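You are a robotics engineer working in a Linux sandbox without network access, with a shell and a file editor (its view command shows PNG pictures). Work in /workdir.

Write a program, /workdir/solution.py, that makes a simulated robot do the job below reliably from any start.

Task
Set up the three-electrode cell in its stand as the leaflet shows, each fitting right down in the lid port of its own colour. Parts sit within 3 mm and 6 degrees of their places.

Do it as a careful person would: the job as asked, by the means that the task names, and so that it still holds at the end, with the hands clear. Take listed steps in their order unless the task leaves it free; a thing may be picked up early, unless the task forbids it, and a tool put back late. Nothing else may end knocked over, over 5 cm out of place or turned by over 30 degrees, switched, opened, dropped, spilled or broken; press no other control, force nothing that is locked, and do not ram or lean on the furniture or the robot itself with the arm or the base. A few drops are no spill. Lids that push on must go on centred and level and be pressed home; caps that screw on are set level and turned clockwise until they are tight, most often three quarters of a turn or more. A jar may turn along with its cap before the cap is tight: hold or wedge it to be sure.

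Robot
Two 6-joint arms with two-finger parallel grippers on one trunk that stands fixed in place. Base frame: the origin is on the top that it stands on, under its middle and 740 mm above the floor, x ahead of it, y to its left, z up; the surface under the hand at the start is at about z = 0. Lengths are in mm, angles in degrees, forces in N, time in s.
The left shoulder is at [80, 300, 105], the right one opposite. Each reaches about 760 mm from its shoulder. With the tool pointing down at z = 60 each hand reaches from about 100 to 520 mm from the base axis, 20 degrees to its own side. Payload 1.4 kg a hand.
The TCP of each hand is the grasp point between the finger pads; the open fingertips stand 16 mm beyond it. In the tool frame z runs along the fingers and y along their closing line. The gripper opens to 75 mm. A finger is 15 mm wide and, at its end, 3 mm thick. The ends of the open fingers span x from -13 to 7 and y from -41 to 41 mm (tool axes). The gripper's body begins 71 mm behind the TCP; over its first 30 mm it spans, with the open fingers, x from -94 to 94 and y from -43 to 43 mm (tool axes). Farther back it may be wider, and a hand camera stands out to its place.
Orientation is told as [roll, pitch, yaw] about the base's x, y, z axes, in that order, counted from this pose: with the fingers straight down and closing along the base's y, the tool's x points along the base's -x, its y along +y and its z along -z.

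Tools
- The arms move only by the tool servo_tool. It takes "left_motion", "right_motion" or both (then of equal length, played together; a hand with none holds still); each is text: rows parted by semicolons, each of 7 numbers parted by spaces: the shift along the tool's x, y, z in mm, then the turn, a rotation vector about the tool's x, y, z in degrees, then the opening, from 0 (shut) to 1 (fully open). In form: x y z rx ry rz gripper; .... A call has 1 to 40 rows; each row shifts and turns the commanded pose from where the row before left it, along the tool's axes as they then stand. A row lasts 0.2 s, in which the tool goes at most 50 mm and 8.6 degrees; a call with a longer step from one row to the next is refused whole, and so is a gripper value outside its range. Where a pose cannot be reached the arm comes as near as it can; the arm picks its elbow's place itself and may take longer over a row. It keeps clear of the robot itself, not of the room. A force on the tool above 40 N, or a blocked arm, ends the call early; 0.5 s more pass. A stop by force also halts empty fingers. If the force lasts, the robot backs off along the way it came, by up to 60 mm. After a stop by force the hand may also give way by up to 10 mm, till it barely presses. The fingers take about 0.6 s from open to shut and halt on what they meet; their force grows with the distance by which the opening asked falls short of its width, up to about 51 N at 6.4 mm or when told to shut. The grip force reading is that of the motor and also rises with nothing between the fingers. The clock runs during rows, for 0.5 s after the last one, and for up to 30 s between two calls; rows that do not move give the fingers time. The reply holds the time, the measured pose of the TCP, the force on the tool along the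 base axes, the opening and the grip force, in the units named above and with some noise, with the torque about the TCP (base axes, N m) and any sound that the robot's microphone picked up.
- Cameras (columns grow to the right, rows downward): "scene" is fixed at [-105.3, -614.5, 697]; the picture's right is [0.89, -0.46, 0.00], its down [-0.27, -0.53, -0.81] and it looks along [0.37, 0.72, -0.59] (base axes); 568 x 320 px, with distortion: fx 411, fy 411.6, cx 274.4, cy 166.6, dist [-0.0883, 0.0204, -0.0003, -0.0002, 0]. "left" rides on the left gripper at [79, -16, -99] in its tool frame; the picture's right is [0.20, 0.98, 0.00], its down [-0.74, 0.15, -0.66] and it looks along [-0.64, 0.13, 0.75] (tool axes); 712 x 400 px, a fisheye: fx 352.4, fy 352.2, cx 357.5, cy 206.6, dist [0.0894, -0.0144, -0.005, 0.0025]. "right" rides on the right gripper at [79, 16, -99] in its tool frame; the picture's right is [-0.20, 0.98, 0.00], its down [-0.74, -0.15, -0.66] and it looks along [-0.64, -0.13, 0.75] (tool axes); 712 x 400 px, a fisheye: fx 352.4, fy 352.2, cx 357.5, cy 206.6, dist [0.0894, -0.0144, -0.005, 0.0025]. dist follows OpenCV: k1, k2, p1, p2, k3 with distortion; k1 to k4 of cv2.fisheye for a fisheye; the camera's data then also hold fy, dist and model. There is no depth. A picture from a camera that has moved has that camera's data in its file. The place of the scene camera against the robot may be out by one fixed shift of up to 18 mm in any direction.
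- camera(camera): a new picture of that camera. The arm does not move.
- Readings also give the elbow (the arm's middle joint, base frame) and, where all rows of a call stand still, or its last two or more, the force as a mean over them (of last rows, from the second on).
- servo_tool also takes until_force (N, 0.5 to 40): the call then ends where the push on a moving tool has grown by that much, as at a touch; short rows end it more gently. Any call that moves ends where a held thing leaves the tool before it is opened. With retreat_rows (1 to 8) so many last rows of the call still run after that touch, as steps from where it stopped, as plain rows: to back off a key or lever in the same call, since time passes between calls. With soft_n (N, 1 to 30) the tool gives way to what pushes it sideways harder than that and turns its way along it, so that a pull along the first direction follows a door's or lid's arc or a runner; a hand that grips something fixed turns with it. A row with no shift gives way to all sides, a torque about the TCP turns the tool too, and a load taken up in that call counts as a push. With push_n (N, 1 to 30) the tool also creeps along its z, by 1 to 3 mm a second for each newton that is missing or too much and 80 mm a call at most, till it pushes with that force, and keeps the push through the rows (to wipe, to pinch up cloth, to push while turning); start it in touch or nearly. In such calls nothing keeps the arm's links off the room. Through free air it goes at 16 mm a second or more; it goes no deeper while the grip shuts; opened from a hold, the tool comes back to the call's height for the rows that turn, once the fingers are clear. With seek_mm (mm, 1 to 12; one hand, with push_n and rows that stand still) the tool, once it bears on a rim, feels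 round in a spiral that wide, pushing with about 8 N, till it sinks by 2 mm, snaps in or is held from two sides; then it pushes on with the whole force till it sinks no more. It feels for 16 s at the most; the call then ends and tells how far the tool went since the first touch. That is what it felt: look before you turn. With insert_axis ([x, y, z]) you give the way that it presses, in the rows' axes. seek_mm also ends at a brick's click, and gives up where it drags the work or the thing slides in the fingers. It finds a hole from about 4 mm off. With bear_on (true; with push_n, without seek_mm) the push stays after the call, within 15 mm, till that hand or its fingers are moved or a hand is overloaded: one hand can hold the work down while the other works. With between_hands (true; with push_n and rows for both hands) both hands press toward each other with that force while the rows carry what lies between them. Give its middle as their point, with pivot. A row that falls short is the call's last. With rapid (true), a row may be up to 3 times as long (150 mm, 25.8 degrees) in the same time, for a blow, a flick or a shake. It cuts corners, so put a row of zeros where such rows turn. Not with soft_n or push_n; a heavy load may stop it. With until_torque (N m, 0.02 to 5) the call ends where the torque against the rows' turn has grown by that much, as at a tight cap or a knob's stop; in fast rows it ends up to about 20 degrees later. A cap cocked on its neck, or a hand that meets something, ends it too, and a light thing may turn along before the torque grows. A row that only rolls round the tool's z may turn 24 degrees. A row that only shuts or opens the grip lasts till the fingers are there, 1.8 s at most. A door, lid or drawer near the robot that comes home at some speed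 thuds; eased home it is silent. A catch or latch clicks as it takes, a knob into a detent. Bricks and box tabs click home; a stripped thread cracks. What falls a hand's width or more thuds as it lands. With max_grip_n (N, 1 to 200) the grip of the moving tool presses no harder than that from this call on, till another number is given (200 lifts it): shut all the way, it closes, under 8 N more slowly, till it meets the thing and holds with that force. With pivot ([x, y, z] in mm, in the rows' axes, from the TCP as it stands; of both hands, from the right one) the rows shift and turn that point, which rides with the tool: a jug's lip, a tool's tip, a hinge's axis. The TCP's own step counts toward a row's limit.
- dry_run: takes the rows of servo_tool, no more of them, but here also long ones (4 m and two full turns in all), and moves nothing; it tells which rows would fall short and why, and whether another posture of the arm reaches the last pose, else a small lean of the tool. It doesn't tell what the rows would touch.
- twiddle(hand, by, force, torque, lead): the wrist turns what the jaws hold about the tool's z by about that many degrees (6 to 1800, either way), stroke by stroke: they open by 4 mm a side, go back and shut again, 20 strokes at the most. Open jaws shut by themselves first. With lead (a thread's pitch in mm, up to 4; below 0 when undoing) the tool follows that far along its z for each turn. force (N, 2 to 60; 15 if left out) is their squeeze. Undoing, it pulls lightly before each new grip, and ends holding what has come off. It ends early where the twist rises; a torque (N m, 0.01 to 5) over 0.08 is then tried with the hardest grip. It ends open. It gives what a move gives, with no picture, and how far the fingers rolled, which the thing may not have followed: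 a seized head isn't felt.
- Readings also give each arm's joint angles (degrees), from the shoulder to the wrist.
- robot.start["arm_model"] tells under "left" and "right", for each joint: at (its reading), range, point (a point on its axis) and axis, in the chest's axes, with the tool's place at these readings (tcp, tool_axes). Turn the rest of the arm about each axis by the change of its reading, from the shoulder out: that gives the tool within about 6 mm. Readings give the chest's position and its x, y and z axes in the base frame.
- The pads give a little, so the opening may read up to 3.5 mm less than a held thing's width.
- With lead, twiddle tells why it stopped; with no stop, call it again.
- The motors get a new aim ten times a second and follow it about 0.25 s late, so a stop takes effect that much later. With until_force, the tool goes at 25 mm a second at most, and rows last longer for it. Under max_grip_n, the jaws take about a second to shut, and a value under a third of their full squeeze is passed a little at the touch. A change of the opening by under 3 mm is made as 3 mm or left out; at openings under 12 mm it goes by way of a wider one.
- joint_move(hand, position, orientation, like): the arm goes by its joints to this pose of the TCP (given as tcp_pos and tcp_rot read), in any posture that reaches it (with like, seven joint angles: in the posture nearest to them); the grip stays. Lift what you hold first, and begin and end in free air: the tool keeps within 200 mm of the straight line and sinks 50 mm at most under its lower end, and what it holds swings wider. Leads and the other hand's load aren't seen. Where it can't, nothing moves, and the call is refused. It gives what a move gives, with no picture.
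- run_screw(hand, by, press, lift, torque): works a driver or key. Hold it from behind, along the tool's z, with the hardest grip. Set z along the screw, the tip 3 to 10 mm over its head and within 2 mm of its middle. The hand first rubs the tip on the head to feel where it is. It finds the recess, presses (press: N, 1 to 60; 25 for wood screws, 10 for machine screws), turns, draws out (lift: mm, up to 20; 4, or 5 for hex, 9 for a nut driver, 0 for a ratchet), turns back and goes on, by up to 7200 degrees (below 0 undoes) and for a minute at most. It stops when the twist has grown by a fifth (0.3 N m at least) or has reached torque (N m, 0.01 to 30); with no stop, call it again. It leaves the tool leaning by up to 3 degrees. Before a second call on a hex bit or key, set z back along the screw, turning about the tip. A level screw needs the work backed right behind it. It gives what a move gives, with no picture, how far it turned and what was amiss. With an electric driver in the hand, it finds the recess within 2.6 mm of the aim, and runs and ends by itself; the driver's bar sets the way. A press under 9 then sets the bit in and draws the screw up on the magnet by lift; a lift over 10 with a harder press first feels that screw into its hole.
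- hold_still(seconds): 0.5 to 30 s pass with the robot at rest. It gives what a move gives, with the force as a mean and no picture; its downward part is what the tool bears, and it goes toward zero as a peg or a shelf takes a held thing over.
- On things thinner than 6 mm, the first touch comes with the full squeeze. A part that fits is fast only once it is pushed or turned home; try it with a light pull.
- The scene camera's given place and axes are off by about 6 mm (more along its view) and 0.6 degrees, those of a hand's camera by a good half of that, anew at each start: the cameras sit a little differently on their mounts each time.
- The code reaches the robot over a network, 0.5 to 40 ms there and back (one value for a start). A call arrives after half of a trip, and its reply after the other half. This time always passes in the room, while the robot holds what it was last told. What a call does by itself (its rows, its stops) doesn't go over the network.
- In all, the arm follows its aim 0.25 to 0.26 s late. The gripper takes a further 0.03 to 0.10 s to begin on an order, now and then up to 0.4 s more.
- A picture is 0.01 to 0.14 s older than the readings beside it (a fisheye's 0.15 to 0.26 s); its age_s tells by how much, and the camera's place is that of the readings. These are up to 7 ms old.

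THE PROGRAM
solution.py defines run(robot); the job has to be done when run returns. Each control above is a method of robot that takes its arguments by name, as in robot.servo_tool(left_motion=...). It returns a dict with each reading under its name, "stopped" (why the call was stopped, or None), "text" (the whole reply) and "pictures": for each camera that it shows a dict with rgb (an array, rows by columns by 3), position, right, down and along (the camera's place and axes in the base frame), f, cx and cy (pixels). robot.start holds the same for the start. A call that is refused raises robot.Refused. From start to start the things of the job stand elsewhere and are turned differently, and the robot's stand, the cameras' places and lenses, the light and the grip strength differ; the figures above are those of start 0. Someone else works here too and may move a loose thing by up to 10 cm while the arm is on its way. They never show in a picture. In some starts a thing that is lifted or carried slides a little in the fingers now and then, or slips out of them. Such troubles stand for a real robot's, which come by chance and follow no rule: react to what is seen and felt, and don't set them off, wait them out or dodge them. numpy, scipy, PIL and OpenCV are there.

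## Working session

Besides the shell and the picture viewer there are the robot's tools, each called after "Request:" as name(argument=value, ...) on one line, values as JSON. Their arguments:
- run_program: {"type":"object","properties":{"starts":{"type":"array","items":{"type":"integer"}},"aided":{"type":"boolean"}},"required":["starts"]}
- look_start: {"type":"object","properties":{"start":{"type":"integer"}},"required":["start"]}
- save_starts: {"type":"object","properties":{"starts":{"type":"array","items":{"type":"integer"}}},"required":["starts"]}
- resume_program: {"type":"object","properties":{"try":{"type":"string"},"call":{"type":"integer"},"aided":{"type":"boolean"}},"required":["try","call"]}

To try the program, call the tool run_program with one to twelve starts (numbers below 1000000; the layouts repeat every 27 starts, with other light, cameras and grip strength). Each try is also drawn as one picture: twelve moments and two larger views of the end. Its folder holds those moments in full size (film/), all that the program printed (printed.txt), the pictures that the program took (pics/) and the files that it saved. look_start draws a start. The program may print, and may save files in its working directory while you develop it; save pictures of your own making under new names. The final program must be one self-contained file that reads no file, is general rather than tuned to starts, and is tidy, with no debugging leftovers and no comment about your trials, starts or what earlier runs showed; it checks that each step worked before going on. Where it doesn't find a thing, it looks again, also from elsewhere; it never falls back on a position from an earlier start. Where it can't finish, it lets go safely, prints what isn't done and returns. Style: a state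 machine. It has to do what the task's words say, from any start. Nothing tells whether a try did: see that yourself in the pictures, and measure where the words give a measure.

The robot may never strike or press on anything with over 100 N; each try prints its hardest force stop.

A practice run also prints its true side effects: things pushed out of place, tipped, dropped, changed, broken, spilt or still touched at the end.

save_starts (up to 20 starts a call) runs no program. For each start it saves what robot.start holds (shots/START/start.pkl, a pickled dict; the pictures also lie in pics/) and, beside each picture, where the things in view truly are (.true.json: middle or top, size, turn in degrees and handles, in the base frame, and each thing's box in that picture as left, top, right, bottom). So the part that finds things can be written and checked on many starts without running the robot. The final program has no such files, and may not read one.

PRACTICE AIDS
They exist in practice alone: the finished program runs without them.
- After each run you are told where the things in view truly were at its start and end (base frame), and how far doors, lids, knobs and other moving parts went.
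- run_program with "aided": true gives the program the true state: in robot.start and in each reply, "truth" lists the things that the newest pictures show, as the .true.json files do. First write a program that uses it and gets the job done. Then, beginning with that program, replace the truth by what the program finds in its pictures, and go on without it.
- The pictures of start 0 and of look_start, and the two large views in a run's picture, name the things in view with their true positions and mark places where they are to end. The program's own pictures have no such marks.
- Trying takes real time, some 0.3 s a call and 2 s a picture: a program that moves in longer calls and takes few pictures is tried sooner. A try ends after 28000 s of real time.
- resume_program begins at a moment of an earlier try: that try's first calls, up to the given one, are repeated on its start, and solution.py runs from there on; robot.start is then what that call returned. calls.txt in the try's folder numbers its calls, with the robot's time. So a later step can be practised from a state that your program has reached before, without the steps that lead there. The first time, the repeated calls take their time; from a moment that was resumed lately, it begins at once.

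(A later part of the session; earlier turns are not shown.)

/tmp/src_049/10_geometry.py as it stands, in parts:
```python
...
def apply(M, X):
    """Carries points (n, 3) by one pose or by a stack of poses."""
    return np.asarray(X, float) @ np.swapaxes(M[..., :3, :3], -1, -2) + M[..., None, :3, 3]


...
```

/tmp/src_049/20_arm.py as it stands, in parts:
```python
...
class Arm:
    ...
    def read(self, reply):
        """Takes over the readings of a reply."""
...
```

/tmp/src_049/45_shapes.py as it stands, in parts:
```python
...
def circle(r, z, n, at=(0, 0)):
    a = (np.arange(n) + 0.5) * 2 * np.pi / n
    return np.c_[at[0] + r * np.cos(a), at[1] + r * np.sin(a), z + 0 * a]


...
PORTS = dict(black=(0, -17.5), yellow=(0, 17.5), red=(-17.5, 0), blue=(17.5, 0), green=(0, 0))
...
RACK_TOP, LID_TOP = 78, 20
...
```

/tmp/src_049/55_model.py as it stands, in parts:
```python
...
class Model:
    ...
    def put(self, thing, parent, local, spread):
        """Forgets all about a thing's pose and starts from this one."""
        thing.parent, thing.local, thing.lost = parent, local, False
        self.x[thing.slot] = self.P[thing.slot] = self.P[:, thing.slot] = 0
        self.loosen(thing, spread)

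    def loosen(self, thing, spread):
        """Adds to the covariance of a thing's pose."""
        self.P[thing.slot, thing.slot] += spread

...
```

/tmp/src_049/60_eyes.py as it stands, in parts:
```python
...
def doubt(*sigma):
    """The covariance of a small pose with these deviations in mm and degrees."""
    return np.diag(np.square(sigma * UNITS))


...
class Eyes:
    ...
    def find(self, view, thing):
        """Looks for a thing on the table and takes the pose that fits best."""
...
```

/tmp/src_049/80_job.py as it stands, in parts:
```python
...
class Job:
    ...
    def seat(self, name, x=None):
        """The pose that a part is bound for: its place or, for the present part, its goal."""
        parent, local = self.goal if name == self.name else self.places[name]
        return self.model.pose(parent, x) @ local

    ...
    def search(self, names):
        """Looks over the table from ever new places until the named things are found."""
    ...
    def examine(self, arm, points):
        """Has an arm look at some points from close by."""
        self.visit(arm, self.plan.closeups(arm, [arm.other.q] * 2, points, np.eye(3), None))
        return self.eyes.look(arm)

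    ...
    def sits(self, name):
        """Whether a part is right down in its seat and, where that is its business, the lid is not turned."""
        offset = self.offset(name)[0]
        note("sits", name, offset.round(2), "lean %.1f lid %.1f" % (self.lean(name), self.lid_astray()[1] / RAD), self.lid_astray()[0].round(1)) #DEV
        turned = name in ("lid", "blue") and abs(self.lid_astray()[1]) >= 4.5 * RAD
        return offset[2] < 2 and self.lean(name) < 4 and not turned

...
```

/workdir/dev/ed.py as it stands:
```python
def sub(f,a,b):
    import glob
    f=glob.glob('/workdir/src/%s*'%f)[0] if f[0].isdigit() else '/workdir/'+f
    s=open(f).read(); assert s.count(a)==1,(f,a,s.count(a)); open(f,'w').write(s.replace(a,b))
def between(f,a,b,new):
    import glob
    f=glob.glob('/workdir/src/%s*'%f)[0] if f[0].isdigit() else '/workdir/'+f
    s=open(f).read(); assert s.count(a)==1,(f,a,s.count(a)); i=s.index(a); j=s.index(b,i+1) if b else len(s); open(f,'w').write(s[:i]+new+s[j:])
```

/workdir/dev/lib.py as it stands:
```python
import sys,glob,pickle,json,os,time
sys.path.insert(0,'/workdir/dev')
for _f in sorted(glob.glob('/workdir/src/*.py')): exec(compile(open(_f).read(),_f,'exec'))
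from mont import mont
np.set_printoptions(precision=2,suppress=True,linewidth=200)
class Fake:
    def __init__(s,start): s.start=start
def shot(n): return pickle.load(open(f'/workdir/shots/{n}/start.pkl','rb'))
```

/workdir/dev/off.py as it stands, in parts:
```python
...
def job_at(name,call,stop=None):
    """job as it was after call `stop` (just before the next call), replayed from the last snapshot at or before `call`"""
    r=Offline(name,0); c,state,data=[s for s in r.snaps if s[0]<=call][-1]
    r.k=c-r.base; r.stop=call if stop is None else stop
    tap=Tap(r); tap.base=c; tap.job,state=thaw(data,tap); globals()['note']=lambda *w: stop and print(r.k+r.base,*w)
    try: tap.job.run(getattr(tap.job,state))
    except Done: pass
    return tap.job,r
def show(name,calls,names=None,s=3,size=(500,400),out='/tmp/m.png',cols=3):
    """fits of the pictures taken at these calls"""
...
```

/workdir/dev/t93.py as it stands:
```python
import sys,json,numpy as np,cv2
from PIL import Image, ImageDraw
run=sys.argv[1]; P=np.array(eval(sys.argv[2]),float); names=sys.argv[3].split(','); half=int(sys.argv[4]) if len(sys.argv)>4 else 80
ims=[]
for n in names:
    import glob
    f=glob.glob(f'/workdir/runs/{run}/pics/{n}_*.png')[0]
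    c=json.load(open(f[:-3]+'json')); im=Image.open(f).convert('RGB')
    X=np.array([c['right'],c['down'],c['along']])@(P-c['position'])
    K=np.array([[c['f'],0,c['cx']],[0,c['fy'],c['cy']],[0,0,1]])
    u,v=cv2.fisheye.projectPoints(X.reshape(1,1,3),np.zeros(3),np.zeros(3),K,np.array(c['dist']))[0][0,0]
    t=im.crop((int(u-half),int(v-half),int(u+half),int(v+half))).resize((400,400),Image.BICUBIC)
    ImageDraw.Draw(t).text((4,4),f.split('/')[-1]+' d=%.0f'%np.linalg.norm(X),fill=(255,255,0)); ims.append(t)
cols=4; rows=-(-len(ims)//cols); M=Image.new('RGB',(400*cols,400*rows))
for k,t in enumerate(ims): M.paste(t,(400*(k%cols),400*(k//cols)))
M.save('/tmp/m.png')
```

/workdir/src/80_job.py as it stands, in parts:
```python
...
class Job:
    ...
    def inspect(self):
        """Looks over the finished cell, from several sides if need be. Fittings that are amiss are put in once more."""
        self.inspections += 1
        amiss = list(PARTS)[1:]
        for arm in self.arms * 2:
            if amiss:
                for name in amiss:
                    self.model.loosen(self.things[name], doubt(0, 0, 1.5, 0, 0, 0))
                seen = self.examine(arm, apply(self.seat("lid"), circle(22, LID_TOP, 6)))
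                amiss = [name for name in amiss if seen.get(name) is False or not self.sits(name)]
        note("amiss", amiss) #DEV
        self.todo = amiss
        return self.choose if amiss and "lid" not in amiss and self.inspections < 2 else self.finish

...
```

View /tmp/m.png

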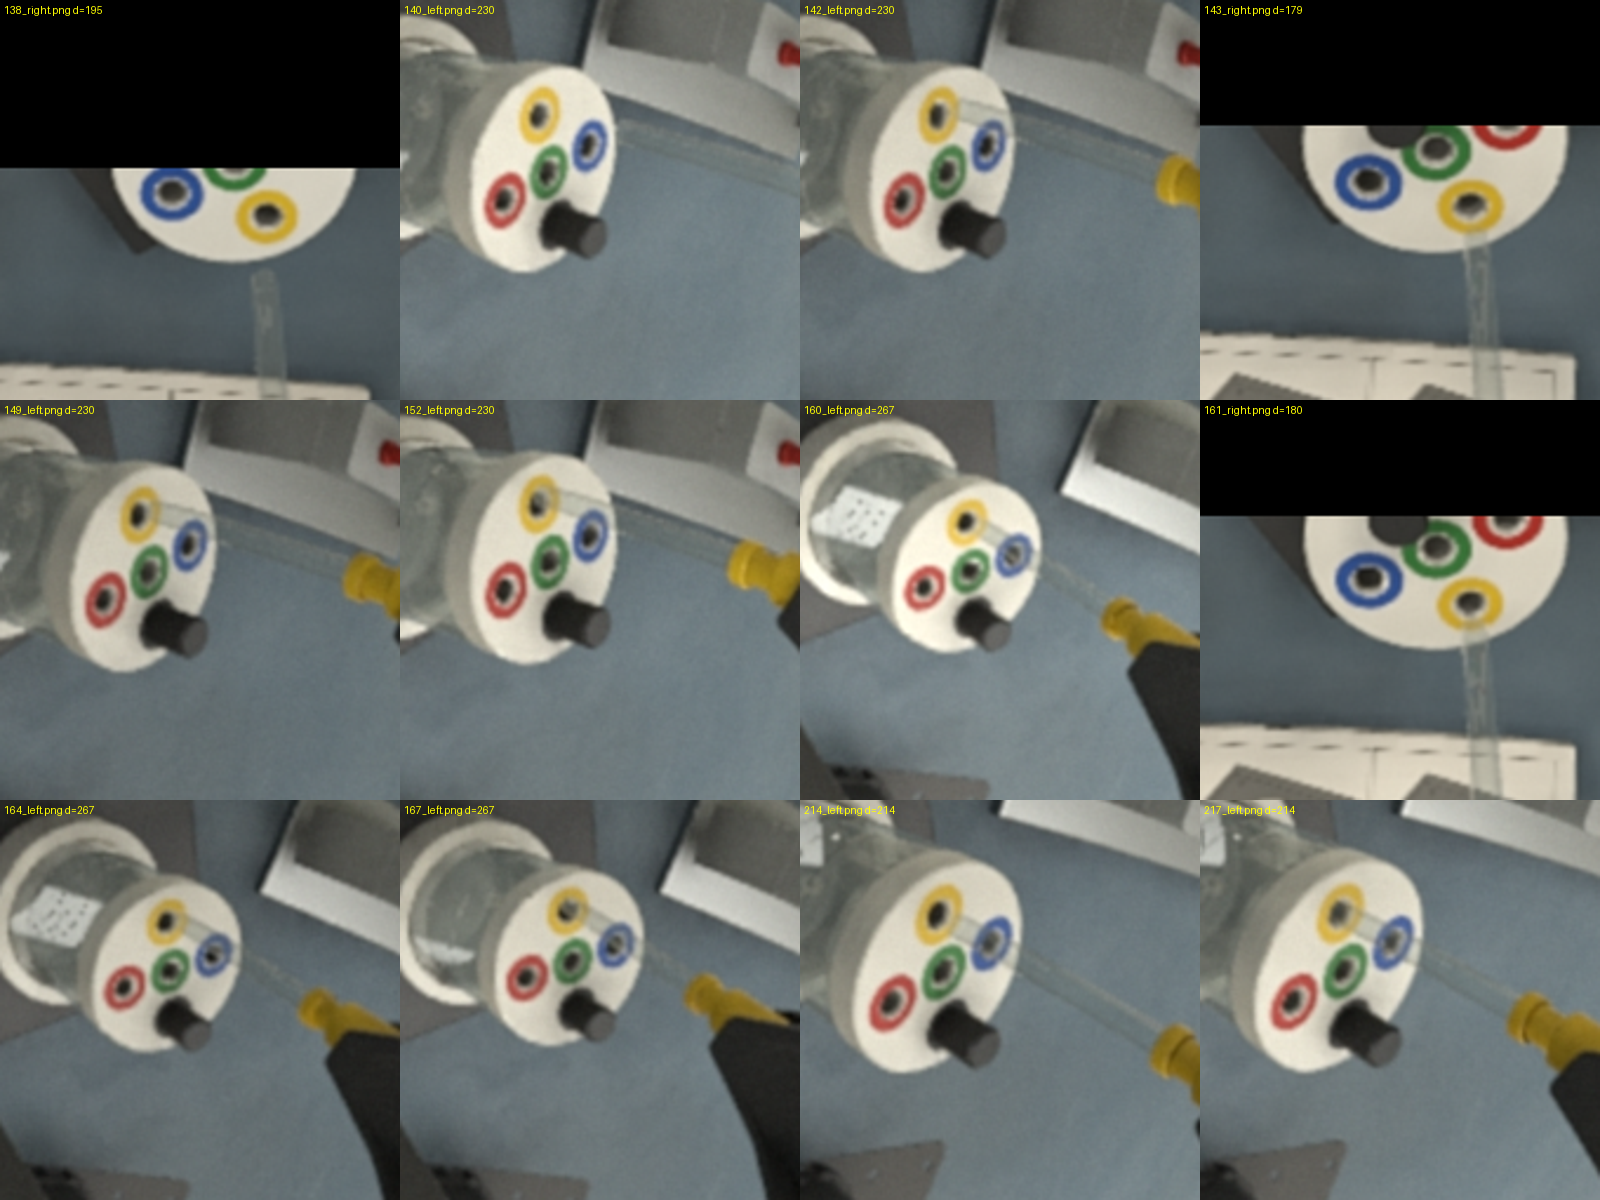

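```bash
cd /workdir && python3 dev/t93.py 049_start7010 "(222,-236,105)" 315,322,326,329,332,333,335,337,339,342,303,268 75; cat src/45_shapes.py | head -170
```

```text
# ---------------------------------------------------------------- what the things look like

# How an edge shows: the mix of red, green and blue that is greater on its inner side. LINE is a thin light line, and
# ROD a shaft of any colour that has like edges on both sides. The rest are looks of areas only: the BARE table, METAL,
# anything PALE whatever its tint, and a DOT on something pale.
LIGHT, DARK, RED, GREEN, BLUE, YELLOW, GLASS, LINE, ROD, BARE, METAL, PALE, DOT = range(13)
MIX = np.array([[0.33, 0.4, 0.27], [-0.33, -0.4, -0.27], [0.6, -0.5, -0.3], [-0.6, 0.7, -0.5], [-0.7, -0.2, 0.6],
                [0.45, 0.3, -0.75], [0.9, 0.9, -0.8], [0.6, 0.8, 0.5], [0, 0, 0]], np.float32)
ROD_RADIUS, BEVEL = 2.95, 0.2


class Shape:
    """A thing as edge samples to fit, solids that hide them, stances to find it in, and blocks (middle along y,
    half length, half width, rounding, top) to keep clear of."""

    def __init__(self):
        self.samples, self.sides, self.tubes, self.boxes, self.stances, self.blocks = [], [], [], [], [], []

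    def stands(self, spots, yaws=range(0, 360, 8), poses=(np.eye(4),)):
        """A way to rest on the table: groups of spots of one look, to be tried at the yaws, and the poses that the
        thing may have among them."""
        self.stances.append((spots, yaws, poses))

    def lies(self, look, length, r, lean, ways=2):
        """Lying on its side, in one of so many ways round; so much of its length has the look."""
        along = np.linspace(-0.4, 0.4, 5) * length
        spots = [(look, [(x, y, r) for x in along for y in (-0.4 * r, 0.4 * r)]),
                 (BARE, [(x, y, r) for x in along for y in (-1.4 * r - 5, 1.4 * r + 5)])]
        poses = upright(0, 0, r, np.arange(ways) * 2 * np.pi / ways) @ turn(1, lean * RAD) @ shift([0, 0, -length / 2])
        self.stands(spots, range(0, 180, 8), poses)

    def add(self, points, along, out, faces, look, outline):
        """An outline shows where just one of its two faces does, any other edge where both do."""
        n = len(points)
        self.samples.append(np.hstack([np.broadcast_to(v, (n, 3)) for v in (points, along, out, *faces)]
                                      + [np.tile([look, outline], (n, 1))]))

    def ring(self, centre, r, look, n, wall=0, cap=1, outline=False, inward=False):
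        """A level circle between a cap that faces up or down and a wall that faces out, in or (0) is not there."""
        a = (np.arange(n) + 0.3) * 2 * np.pi / n
        out = np.c_[np.cos(a), np.sin(a), 0 * a]
        side = wall * out if wall else cap * UP
        self.add(centre + r * out, np.cross(UP, out), side + cap * UP if outline else -out if inward else out,
                 (side, side if look == LINE else cap * UP), look, outline)

    def cylinder(self, r, low, high, look, step, rims=(-1, 1), solid=True):
        n = int(np.clip(2 * np.pi * r / step, 10, 72))
        for cap in rims:
            self.ring([0, 0, high - BEVEL if cap > 0 else low + BEVEL], r - BEVEL, look, n, 1, cap, True)
        self.sides += [(r, z, look) for z in np.linspace(low + 1.5, high - 1.5, int((high - low) / step + 0.01))]
        if solid:
            self.tubes.append((r, 0, low, high, look))

    def box(self, low, high, look, step):
        low, high = np.array(low, float), np.array(high, float)
        self.boxes.append((low, high))
        for i in range(3):
            e, f, g = np.roll(np.eye(3), -i, 0)
            t = np.linspace(low[i] + 3, high[i] - 3, int((high[i] - low[i]) / step + 0.01))
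            for a, b in ((-1, -1), (-1, 1), (1, -1), (1, 1)):
                at = (low + high) / 2 * (1 - e) + (high - low) / 2 * (a * f + b * g)
                if i < 2:
                    self.add(at + t[:, None] * e, e, a * f + b * g, (a * f, b * g), look, True)

    def edges(self, eye):
        """All samples as (point, tangent, outward, look), and which of them show from eye."""
        E = np.vstack(self.samples)
        sight = unit(eye - E[:, :3])
        one, two = (E[:, 9:12] * sight).sum(1), (E[:, 12:15] * sight).sum(1)
        outline = (one * two < 0) & (np.minimum(abs(one), abs(two)) > 0.03)
        shows = np.where(E[:, 16] > 0, outline, (one > 0.1) & (two > 0.1))
        E = E[:, np.r_[:9, 15]]
        if self.sides:
            r, z, look = np.array(self.sides * 2).T
            grazing = np.arccos(np.minimum(r / (norm(eye[:2]) + 1e-6), 1))
            a = np.arctan2(eye[1], eye[0]) + np.repeat([1, -1], len(self.sides)) * grazing
            out = np.c_[np.cos(a), np.sin(a), 0 * a]
            E = np.vstack([E, np.c_[r[:, None] * out + z[:, None] * UP, 0 * out + UP, out, look]])
            shows = np.r_[shows, norm(eye[:2]) > r + 2]
        shows &= ~self.hides(E[:, :3], eye, -0.6, range(GLASS))
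        coloured = (E[:, 9] >= RED) & (E[:, 9] <= YELLOW)
        shows &= ~(coloured & self.hides(E[:, :3], E[:, :3] + 30 * unit(E[:, :3] - eye), -0.6, range(RED, GLASS)))
        return E, shows

    def hides(self, points, eye, grow, looks=range(BARE)):
        """Which points lie behind the solids of these looks, grown by so many mm, when seen from eye."""
        d = eye - points + 1e-9
        hidden = np.zeros(len(points), bool)
        for r, bore, low, high, look in self.tubes:
            if look in looks:
                t = np.sort([(low - grow - points[:, 2]) / d[:, 2], (high + grow - points[:, 2]) / d[:, 2]], 0)
                t0, t1 = np.maximum(t[0], 0), np.minimum(t[1], 1)
                nearest = np.clip(-(points[:, :2] * d[:, :2]).sum(1) / (d[:, :2] ** 2).sum(1), t0, t1)
                off = [norm(points[:, :2] + k[:, None] * d[:, :2]) for k in (nearest, t0, t1)]
                hidden |= (t1 > t0) & (off[0] < r + grow) & (np.maximum(off[1], off[2]) > bore - grow * (bore > 0))
        for low, high in self.boxes if LIGHT in looks else []:
            t = np.sort([(low - grow - points) / d, (high + grow - points) / d], 0)
            hidden |= np.minimum(t[1].min(1), 1) > np.maximum(t[0].max(1), 0)
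        return hidden


def circle(r, z, n, at=(0, 0)):
    a = (np.arange(n) + 0.5) * 2 * np.pi / n
    return np.c_[at[0] + r * np.cos(a), at[1] + r * np.sin(a), z + 0 * a]


def mirrored(points):
    """Points together with their mirror images in x and in y."""
    return np.unique([(x * i, y * j, z) for x, y, z in points for i in (-1, 1) for j in (-1, 1)], axis=0)


# The fittings in the leaflet's order: their ports on the lid, their slots along the rack, their looks, and their
# lengths above and below the collar.
PORTS = dict(black=(0, -17.5), yellow=(0, 17.5), red=(-17.5, 0), blue=(17.5, 0), green=(0, 0))
SLOTS = dict(black=0, yellow=80, red=-80, blue=40, green=-40)
LOOKS = dict(black=DARK, yellow=YELLOW, red=RED, blue=BLUE, green=GREEN)
HEAD_TOP = dict(black=15, yellow=30, red=44, blue=58, green=72)
SHAFT = dict(black=17, yellow=62, red=62, blue=62, green=62)
RACK_TOP, LID_TOP = 78, 20


def stand_shape():
    s = Shape()
    s.ring([0, 0, 35], 36.83, LIGHT, 64, 1, 1, True)
    s.ring([0, 0, 33.4], 29, LIGHT, 64, -1, 1, True)
    s.ring([0, 0, 15.5], 36.83, LIGHT, 64, 1)
    s.ring([0, 0, 15.5], 29, LIGHT, 64, -1, inward=True)
    for screw in mirrored([(58, 43, 15.75)]):
        s.ring(screw, 2.86, LIGHT, 8)
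    s.box([-69.8, -54.8, 4.05], [69.8, 54.8, 14.33], DARK, 6)
    s.tubes += [(36.83, 29, 15.5, 33.4, LIGHT), (36.83, 30.6, 15.5, 35, LIGHT)]
    s.stands([(LIGHT, circle(33, 35, 14)), (DARK, mirrored([(64, 49, 15), (64, 20, 15), (45, 49, 15), (20, 50, 15)])),
              (BARE, mirrored([(80, 45, 5), (80, 15, 5), (60, 65, 5), (25, 65, 5)]))],
             poses=turn(2, np.arange(0, 180, 36) * RAD))
    s.blocks = [(0, 70, 55, 0, 16), (0, 0, 0, 37, 35)]
    return s


def lid_shape():
    s = Shape()
    s.cylinder(29.5, 9.4, LID_TOP, LIGHT, 3)
    s.tubes.append((25.5, 0, 0, 9.4, LIGHT))
    for name, at in PORTS.items():
        s.ring([*at, LID_TOP], 7.93, LOOKS[name], 20)
        s.ring([*at, LID_TOP], 4.46, LOOKS[name], 12, inward=True)
        s.ring([*at, 0], 3.2, DARK, 10, cap=-1)
    s.stands([(PALE, np.vstack([circle(22, LID_TOP, 4), circle(26, LID_TOP, 8)])),
              (DOT, np.vstack([circle(4, LID_TOP, 3, at) for at in PORTS.values()])), (BARE, circle(42, 10, 8))],
             range(0, 90, 8), turn(2, np.arange(0, 360, 90) * RAD))
    s.stands([(PALE, circle(17, LID_TOP, 4)), (DOT, [(*at, LID_TOP) for at in PORTS.values()]),
              (BARE, circle(42, 5, 8))], range(0, 90, 8), [shift(LID_TOP * UP) @ turn(0, np.pi)])
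    s.blocks = [(0, 0, 0, 29.5, LID_TOP)]
    return s


def cell_shape(standing=True):
    """When it lies on its side, only its outline and its graduation show well."""
    s = Shape()
    s.cylinder(28.5, 0, 70, GLASS, 3, (-1,) if standing else (-1, 1), False)
    s.tubes.append((27.5, 26, 1, 68, GLASS))
    if standing:
        s.ring([0, 0, 69.3], 28.3, GLASS, 56)
        s.ring([0, 0, 69.3], 25.9, GLASS, 56, inward=True)
        s.ring([0, 0, 3.7], 25.25, GLASS, 48)
    for z in (29.2, 39.2, 49.2):
        s.ring([0, 0, z], 28.6, LINE, 56, 1)
    s.stands([(GLASS, circle(20, 4, 10)), (GLASS, circle(22, 40, 8)), (GLASS, circle(26, 69, 10)),
              (BARE, circle(35, 0, 16))], [0])
```

View /tmp/m.png

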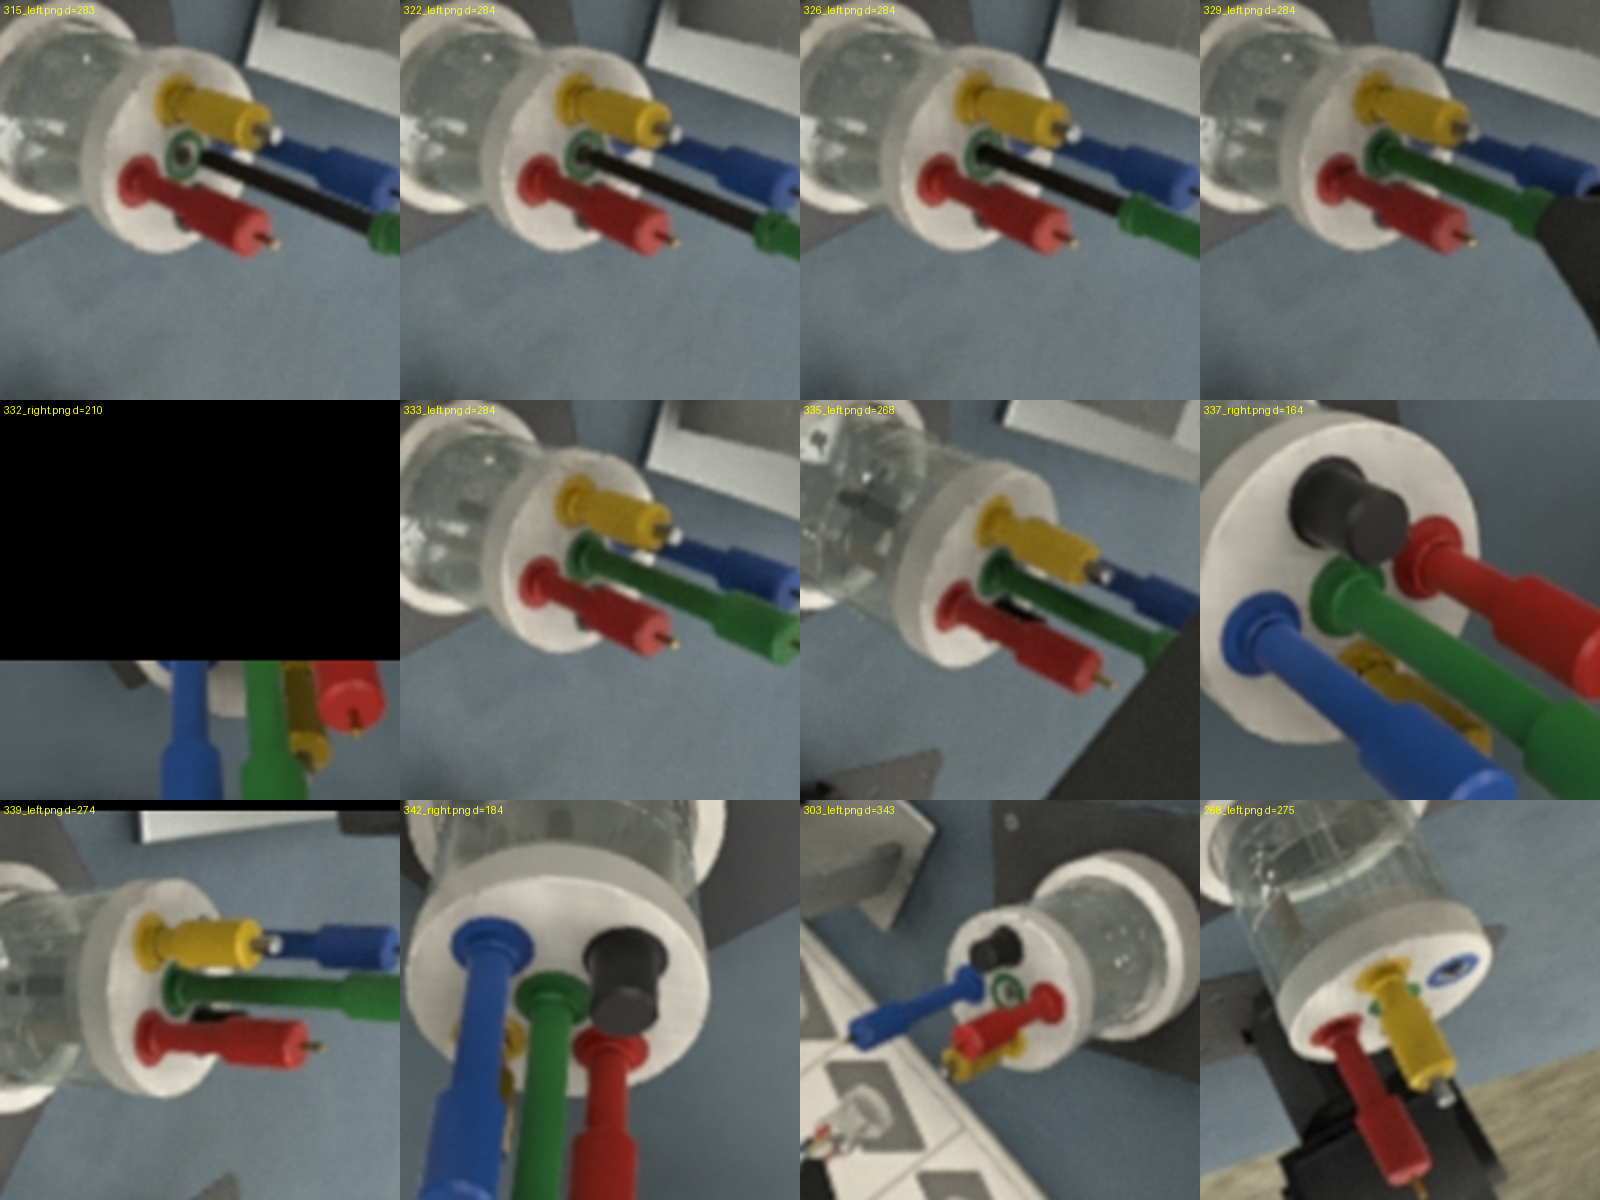

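```bash
cd /workdir && python3 - <<'E'
import glob,re
rows={}
for f in sorted(glob.glob('runs/0[3-5]*/notes.txt')):
    t=open(f).read()
    if '-- inspect' not in t: continue
    t=t[t.index('-- inspect'):]
    for m in re.finditer(r'sits (\w+) \[(.*?)\] lean ([\d.]+)',t):
        rows.setdefault(m[1],[]).append((float(m[2].split()[2]),float(m[3]),f.split('/')[1]))
import numpy as np
for n,r in rows.items():
    z=np.array([a[0] for a in r]); l=np.array([a[1] for a in r])
    print(n,len(r),'z %.2f±%.2f max %.2f'%(z.mean(),z.std(),z.max()),'lean %.2f max %.2f'%(l.mean(),l.max()), sorted(r,key=lambda a:-a[1])[:4])
E
tail -12 runs/050_start7010/notes.txt
```

```text
lid 33 z -0.51±0.37 max 0.31 lean 0.31 max 0.70 [(-0.37, 0.7, '038_start22'), (-1.02, 0.6, '032_start25'), (-0.81, 0.5, '031_start1'), (-0.53, 0.5, '031_start12')]
black 33 z -0.72±0.18 max -0.26 lean 1.17 max 3.50 [(-0.59, 3.5, '030_start20'), (-0.56, 2.8, '048_start6031'), (-0.8, 2.2, '048_start6021'), (-0.51, 2.1, '039_start9')]
yellow 33 z 0.57±0.24 max 1.16 lean 0.86 max 3.50 [(1.16, 3.5, '038_start26'), (0.64, 1.8, '032_start11'), (1.13, 1.5, '048_start6040'), (-0.04, 1.4, '039_start9')]
red 33 z 0.44±0.17 max 0.82 lean 0.58 max 2.20 [(0.82, 2.2, '032_start11'), (0.33, 1.0, '048_start6025'), (0.55, 1.0, '048_start6037'), (0.69, 1.0, '048_start6041')]
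blue 33 z 0.55±0.17 max 0.95 lean 0.45 max 0.90 [(0.7, 0.9, '030_start20'), (0.53, 0.9, '048_start6028'), (0.84, 0.9, '048_start6037'), (0.23, 0.8, '032_start25')]
green 33 z 0.57±0.24 max 1.08 lean 0.38 max 1.00 [(0.2, 1.0, '048_start6037'), (0.21, 0.7, '031_start1'), (0.87, 0.7, '048_start6031'), (0.59, 0.7, '048_start6034')]
228 -- inspect green
230    look l sta+ lid+ bla+ yel+ red+ gre+
230 sits lid [-0.6   0.25 -0.56] lean 0.3 lid -1.2 [-0.7 -0. ]
230 sits black [-0.41 -0.38 -0.86] lean 1.1 lid -1.2 [-0.7 -0. ]
230 sits yellow [ 1.78 -0.23  0.36] lean 1.4 lid -1.2 [-0.7 -0. ]
230 sits red [ 0.81 -0.52  0.56] lean 0.6 lid -1.2 [-0.7 -0. ]
230 sits blue [0.37 0.81 0.48] lean 0.5 lid -1.2 [-0.7 -0. ]
230 sits green [0.08 0.72 0.66] lean 0.3 lid -1.2 [-0.7 -0. ]
230 amiss []
230 -- finish green
232 The cell is set up.
232 todo [] calls 232 pics 85 real 760 cpu 91 MB 346 {'ser': 546, 'cam': 125}
```

```bash
cd /workdir && python3 - <<'E'
import glob,re,numpy as np
tot={};out=[]
for f in sorted(glob.glob('runs/0[3-5]*/notes.txt')):
    L=open(f).read().split('\n'); run=f.split('/')[1]
    for i,l in enumerate(L):
        m=re.match(r'(\d+) -- enter (\w+)',l)
        if not m: continue
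        blk=L[i:i+9]; j=next((k for k,b in enumerate(blk[1:],1) if ' -- ' in b),len(blk)); blk=blk[:j]
        bad=any('did not go in' in b for b in blk)
        pre=[b for b in L[max(0,i-4):i] if 'offset' in b]
        v=lambda s:np.array(re.search(r'\[(.*?)\]',s)[1].split(),float)
        try: e=v([b for b in blk if 'entered' in b][0]); s=v([b for b in blk if ' seen ' in b][0]); p=v(pre[-1])
        except Exception: continue
        tot.setdefault(m[2],[]).append((bad,p,e,s))
        if bad: out.append('%s %s %s pre %s entered %s seen %s'%(run,m[1],m[2],p[:2],e,s))
for n,r in tot.items():
    b=np.array([a[0] for a in r]); p=np.array([np.hypot(*a[1][:2]) for a in r]); print(n,len(r),'miss',b.sum(),'pre ok %.2f'%p[~b].mean(),'pre miss %.2f'%(p[b].mean() if b.any() else 0))
print('\n'.join(out))
E
```

```text
lid 47 miss 0 pre ok 0.56 pre miss 0.00
black 40 miss 1 pre ok 0.60 pre miss 0.98
yellow 41 miss 5 pre ok 0.58 pre miss 0.45
red 34 miss 1 pre ok 0.56 pre miss 0.61
blue 37 miss 3 pre ok 0.55 pre miss 0.54
green 36 miss 2 pre ok 9.49 pre miss 9.43
cell 43 miss 0 pre ok 0.68 pre miss 0.00
030_start20 182 blue pre [ 0.72 -0.15] entered [-1.51  0.99 59.89] seen [-0.53  0.38 60.14]
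030_start6 177 blue pre [-0.49  0.06] entered [-2.75 -0.1  62.24] seen [-0.84  0.33 62.89]
031_start1 221 blue pre [0.25 0.31] entered [-0.33 -1.25 62.6 ] seen [-0.31 -0.26 63.19]
032_start2 251 yellow pre [0.09 0.47] entered [ 1.28 -1.4  61.06] seen [ 0.6  -2.08 61.94]
032_start5 318 black pre [ 0.54 -0.82] entered [-0.33  1.36 14.3 ] seen [-0.18  1.46 14.13]
032_start8 162 yellow pre [0.13 0.52] entered [-0.44 -0.71 60.7 ] seen [6.000e-02 2.300e-01 6.137e+01]
032_start8 337 green pre [-0.41  0.11] entered [ 3.5   6.32 61.5 ] seen [ 3.02  6.05 62.34]
032_start8 387 green pre [ -7.38 -16.89] entered [ -4.73 -10.02  61.52] seen [ -6.15 -11.41  62.38]
048_start6021 119 yellow pre [-0.36  0.12] entered [-2.44  3.53 61.45] seen [-2.3   4.11 62.89]
048_start6031 122 yellow pre [ 0.45 -0.38] entered [ 0.94 -1.04 61.55] seen [ 0.74 -1.25 61.79]
048_start6031 145 yellow pre [-0.13 -0.26] entered [ 1.21 -0.27 62.05] seen [ 2.43 -0.72 62.16]
048_start6037 158 red pre [ 0.34 -0.51] entered [-4.03  5.06 63.36] seen [-3.3   4.91 63.49]
```

```bash
cd /workdir && python3 - <<'E'
import sys; sys.path.insert(0,'dev')
from ed import *
sub('80','''        for arm in self.arms * 2:
            if amiss:
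                for name in amiss:
                    self.model.loosen(self.things[name], doubt(0, 0, 1.5, 0, 0, 0))
                seen = self.examine(arm, apply(self.seat("lid"), circle(22, LID_TOP, 6)))
                amiss = [name for name in amiss if seen.get(name) is False or not self.sits(name)]
''','''        for again, arm in enumerate(self.arms * 2):
            if amiss:
                self.model.loosen(self.things["lid"], doubt(0, 0, 1.5, 0, 0, 0))
                for name in PORTS.keys() & amiss:
                    self.model.put(self.things[name], *self.places[name], doubt(0.5, 0.5, 1.5, 0.7, 0.7, 0))
                seen = self.examine(arm, apply(self.seat("lid"), circle(22, LID_TOP, 6)))
                amiss = [name for name in amiss if not (seen.get(name, not again) and self.sits(name))]
''')
E
cat dev/replay.py | head -30
cat > dev/t94.py <<'E'
from off import *
import re,io,contextlib
for f in sorted(glob.glob('/workdir/runs/04[8]*/notes.txt')+glob.glob('/workdir/runs/050*/notes.txt')):
    t=open(f).read(); m=re.search(r'(\d+) -- inspect',t)
    if not m: continue
    b=io.StringIO()
    with contextlib.redirect_stdout(b): job_at(f.split('/')[3],int(m[1]),int(m[1])+40)
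    s=b.getvalue(); s=s[s.find('-- inspect'):]
    print(f.split('/')[3],' '.join('%s z%s l%s'%(x[1][:3],x[2].split()[2],x[3]) for x in re.finditer(r'sits (\w+) \[(.*?)\] lean ([\d.]+)',s)),re.findall(r'amiss.*|mismatch.*',s))
E
cd dev && python3 t94.py
```

```text
from lib import *
NAMES={'cell stand':'stand','cell lid':'lid','glass cell':'cell','electrode holder':'rack','port stopper':'black','gas tube':'yellow','counter electrode':'red','reference electrode':'blue','working electrode':'green'}
def tpose(t): return upright(t['centre'][0],t['centre'][1],0,t['yaw']*RAD)
sig=lambda *s:np.diag((np.array(s)*UNITS)**2)
def draw(v,M,E,good=None,s=2,im=None):
    if im is None: im=cv2.resize(v.rgb.clip(0,255).astype(np.uint8)[:,:,::-1],None,fx=s,fy=s,interpolation=cv2.INTER_CUBIC)
    for k,p in enumerate(v.lens.pixel(apply(M,E[:,:3]))): cv2.circle(im,tuple(((p*s+(s-1)/2)*16).astype(int)),14,(0,255,0) if good is not None and good[k] else (255,0,255),-1,cv2.LINE_AA,4)
    return im
def crop(v,im,M,c,w,h,s):
    return cv2.getRectSubPix(im,(w,h),tuple((v.lens.pixel(apply(M,[c]))[0]*s).astype(float)))[::-1,::-1].copy()
def replay(run,stop=999,verbose=False,skip=lambda k,e:False):
    start,log,T1=pickle.load(open(f'/workdir/runs/{run}/log.pkl','rb'))
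    A={s:Arm(Fake(start),s) for s in ('left','right')}; m=Model(list(A.values())); obs=[]
    T={NAMES[t['name']]:t for t in start['truth'] if t['name'] in NAMES}; T={**{NAMES[n]:t for n,t in T1.items() if n in NAMES},**T}
    for n in ('stand','lid','cell','rack'): m.put(m.things[n],None,tpose(T[n]),sig(.5,.5,.1,.03,.03,.5))
    for n in SLOTS: m.put(m.things[n],m.things['rack'],shift([SLOTS[n],0,78]),sig(.4,.4,.2,.5,.5,.1))
    for s,a in A.items():
        v=View(start['pictures'][s],a,True); pr=lambda x:inv(a.lens_seat(x[...,a.slot])); F=Fit(v,fingers_shape(a.width),*m.expect(pr)); m.update(pr,F.M,F.information,F.pull)
    for k,e in enumerate(log[:stop]):
        a=A[e['side']]; a.read(e['reply'])
        if skip(k,e): continue
        m.age(); v=View(e['pic'],a); line=''
        for n,t in m.things.items():
            if n in ('rack','leaflet'): continue
            pr=lambda x:inv(m.eye(a,x))@m.pose(t,x); M,S=m.expect(pr)
            if not v.usable(v.lens.pixel(M[:3,3]+M[:3,2]*20)) and n!='rack': continue
            C=m.eye(a)
            def sight(X,C=C,t=t):
                h=np.zeros(len(X),bool)
                for o in m.things.values():
048_start6021 lid z-1.15 l0.4 yel z0. l0.0 red z0.84 l0.5 blu z1.47 l3.0 gre z1.43 l0.8 ['mismatch 244 servo_tool camera']
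048_start6023 lid z-0.85 l0.2 bla z-1.02 l0.4 yel z0.19 l0.3 red z0.03 l0.1 blu z0.63 l0.3 gre z0.68 l0.4 ['amiss []']
048_start6025 lid z0.07 l0.4 bla z-1.04 l0.3 yel z0.72 l0.4 red z0.34 l0.4 blu z0. l0.0 gre z0.35 l0.4 ['amiss []']
048_start6027 lid z0.3 l0.2 bla z-0.44 l0.1 yel z0.62 l0.1 red z0.5 l0.1 blu z0.71 l0.2 gre z0.37 l0.2 ['amiss []', 'mismatch 216 camera servo_tool']
048_start6028 lid z0.15 l0.4 bla z-0.97 l0.1 yel z0.11 l0.6 red z0. l0.0 blu z0.53 l0.4 gre z0.15 l0.3 ['amiss []']
048_start6031 lid z-0.85 l0.4 bla z0. l0.0 yel z0.34 l0.4 red z0.42 l0.3 blu z0.66 l0.4 gre z0.75 l0.2 ['amiss []']
048_start6032 lid z0.17 l0.5 bla z0. l0.0 yel z0.12 l0.1 red z0.46 l0.3 blu z0.45 l0.3 gre z0.52 l0.3 ['amiss []']
048_start6034 lid z-0.42 l0.3 bla z-0.38 l0.2 yel z0.21 l0.3 red z0.26 l0.6 blu z1.33 l1.2 gre z0.87 l0.7 ['amiss []']
048_start6037 lid z-0.16 l0.5 yel z0. l0.0 red z0.03 l0.4 blu z0.41 l0.1 gre z0.11 l0.4 bla z-0.9 l0.1 ['amiss []']
048_start6040 lid z-0.66 l0.2 bla z0. l0.0 yel z1.19 l0.2 red z0.32 l0.0 blu z0.5 l0.3 gre z0.42 l0.3 ['amiss []']
048_start6041 lid z-0.67 l0.4 bla z-0.84 l0.3 yel z0.44 l0.5 red z1.04 l0.6 blu z-0. l0.0 gre z0.93 l0.7 ['amiss []']
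050_start7010 lid z-0.58 l0.3 bla z-1.08 l0.4 yel z0.14 l0.3 red z0.81 l0.5 blu z0. l0.0 gre z0.91 l0.5 ['amiss []']
```

```bash
cd /workdir/dev && tail -22 ../runs/048_start6021/notes.txt; python3 - <<'E'
from off import *
import re
t=open('/workdir/runs/048_start6021/notes.txt').read(); c=int(re.findall(r'(\d+)\s+look',t)[-1])
show('048_start6021',[c],'lid',s=5,size=(900,800),cols=1)
E
```

```text
234       fit green 0.85 n83 su1 [ 0.5 -0.3 -0.1  0.  -0.1 -0. ]
234    look r sta+ lid+ cel+ yel+ red+ blu+ gre+
234 seen [-0.26  0.77  0.91] lean 0.3 lid 1.8 [-0.1 -0.1]
234 -- release green
236 -- check green
237    look l gre+
238    look r sta+ lid+ yel+ red+ blu+ gre+
238 sits green [-0.48  0.5   0.2 ] lean 0.2 lid 1.5 [-0.3 -0.1]
238 -- choose green
238 -- inspect green
240    look l lid+ bla- red+ blu+ gre+
240 sits lid [-0.15  0.1  -0.9 ] lean 0.4 lid 1.4 [-0.2 -0.1]
240 sits yellow [-1.31 -1.12  0.45] lean 1.1 lid 1.4 [-0.2 -0.1]
240 sits red [-0.58  0.37  0.72] lean 0.7 lid 1.4 [-0.2 -0.1]
240 sits blue [-0.18 -0.61  0.76] lean 0.3 lid 1.4 [-0.2 -0.1]
240 sits green [-0.74  0.55  0.88] lean 0.4 lid 1.4 [-0.2 -0.1]
242    look r sta+ lid+ yel+ red+ blu+ gre+
242 sits black [-0.79 -0.6  -0.8 ] lean 2.2 lid 1.5 [-0.3 -0.1]
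242 amiss []
242 -- finish green
244 The cell is set up.
244 todo [] calls 244 pics 88 real 985 cpu 77 MB 692 {'ser': 659, 'cam': 198}
-- inspect green
sits lid [-0.18  0.13 -1.15] lean 0.4 lid 1.5 [-0.2 -0.1]
sits yellow [-0. -0.  0.] lean 0.0 lid 1.5 [-0.2 -0.1]
sits red [-0.31  0.02  0.84] lean 0.5 lid 1.5 [-0.2 -0.1]
sits blue [-2.29  3.52  1.47] lean 3.0 lid 1.5 [-0.2 -0.1]
sits green [-0.78  0.36  1.43] lean 0.8 lid 1.5 [-0.2 -0.1]
242 r sta 0.73 n131 sh0.56 su1 | lid 0.99 n109 sh0.45 su1 | cel 0.43 n48 sh0.37 su0 | cel 0.25 n48 sh0.45 su13 | bla 0.77 n13 sh0.19 su0 | yel 0.76 n49 sh0.62 su0 | red 0.93 n56 sh0.53 su0 | blu 0.67 n90 sh0.71 su25 | gre 0.83 n103 sh0.61 su6
```

View /tmp/m.png

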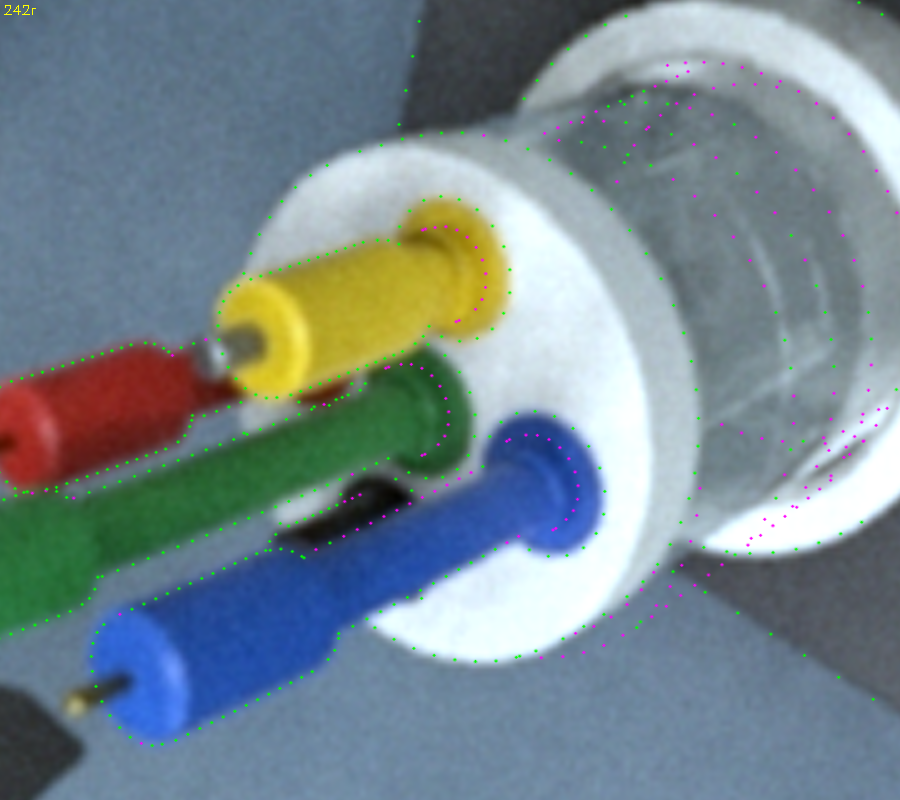

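```bash
cd /workdir/dev && python3 - <<'E'
from off import *
show('048_start6021',[240],'lid',s=5,size=(900,800),cols=1)
E
grep -n "def closeups" -A42 ../src/70_plan.py
```

```text
-- inspect green
240 l sta 0.62 n52 sh0.25 su2 | lid 1.00 n100 sh0.46 su2 | cel 0.65 n26 sh0.21 su2 | bla 0.38 n33 sh0.66 su2 | bla 0.40 n33 sh0.66 su2 | yel 0.00 n10 sh0.10 suinf | red 0.86 n68 sh0.68 su1 | blu 0.96 n81 sh0.72 su24 | gre 0.86 n95 sh0.59 su3
235:    def closeups(self, arm, postures, points, spread, but):
236-        """Postures, best first, that show the points against a plain ground and past the other arm, which will be in
237-        the given postures, and do most to pin down a place that has the covariance spread."""
238-        q, eyes = self.viewpoints(arm, self.room(arm, others=postures), points.mean(0)[None], (130, 400), (15, 50))
239-        shown = self.lens(arm).shows(eyes, points, 20, 480).all(1)
240-        q, eyes = q[shown], eyes[shown, :3, 3]
241-        sight = points[0] - eyes
242-        across = np.eye(3) - unit(sight)[:, :, None] * unit(sight)[:, None]
243-        after = np.linalg.inv(np.linalg.inv(spread) + across / (0.0013 * norm(sight)[:, None, None]) ** 2)
244-        cost = np.sqrt(after[:, 0, 0] + after[:, 1, 1]) + 0.0015 * norm(sight) + 0.08 * effort(q - arm.q)
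245-        eyes, points = np.repeat(eyes, len(points), 0), np.tile(points, (len(q), 1))
246-        hidden = arm.other.hides(postures[1], points, eyes) | ~self.eyes.unhidden(eyes, points, but)
247-        behind = points[:, None] + unit(points - eyes)[:, None] * np.arange(40, 600, 20)[:, None]
248-        clutter = self.model.blocks([thing for thing in self.things.values() if thing.root().name != "stand"])
249-        busy = ((block_gaps(clutter, behind) < 8) & (behind[..., 2] > 0)).any(1) | (behind[:, -1, 2] > 0)
250-        return q[np.argsort(cost + (3 * hidden + 1.5 * busy).reshape(len(q), -1).mean(1))[:5]] if len(q) else q
```

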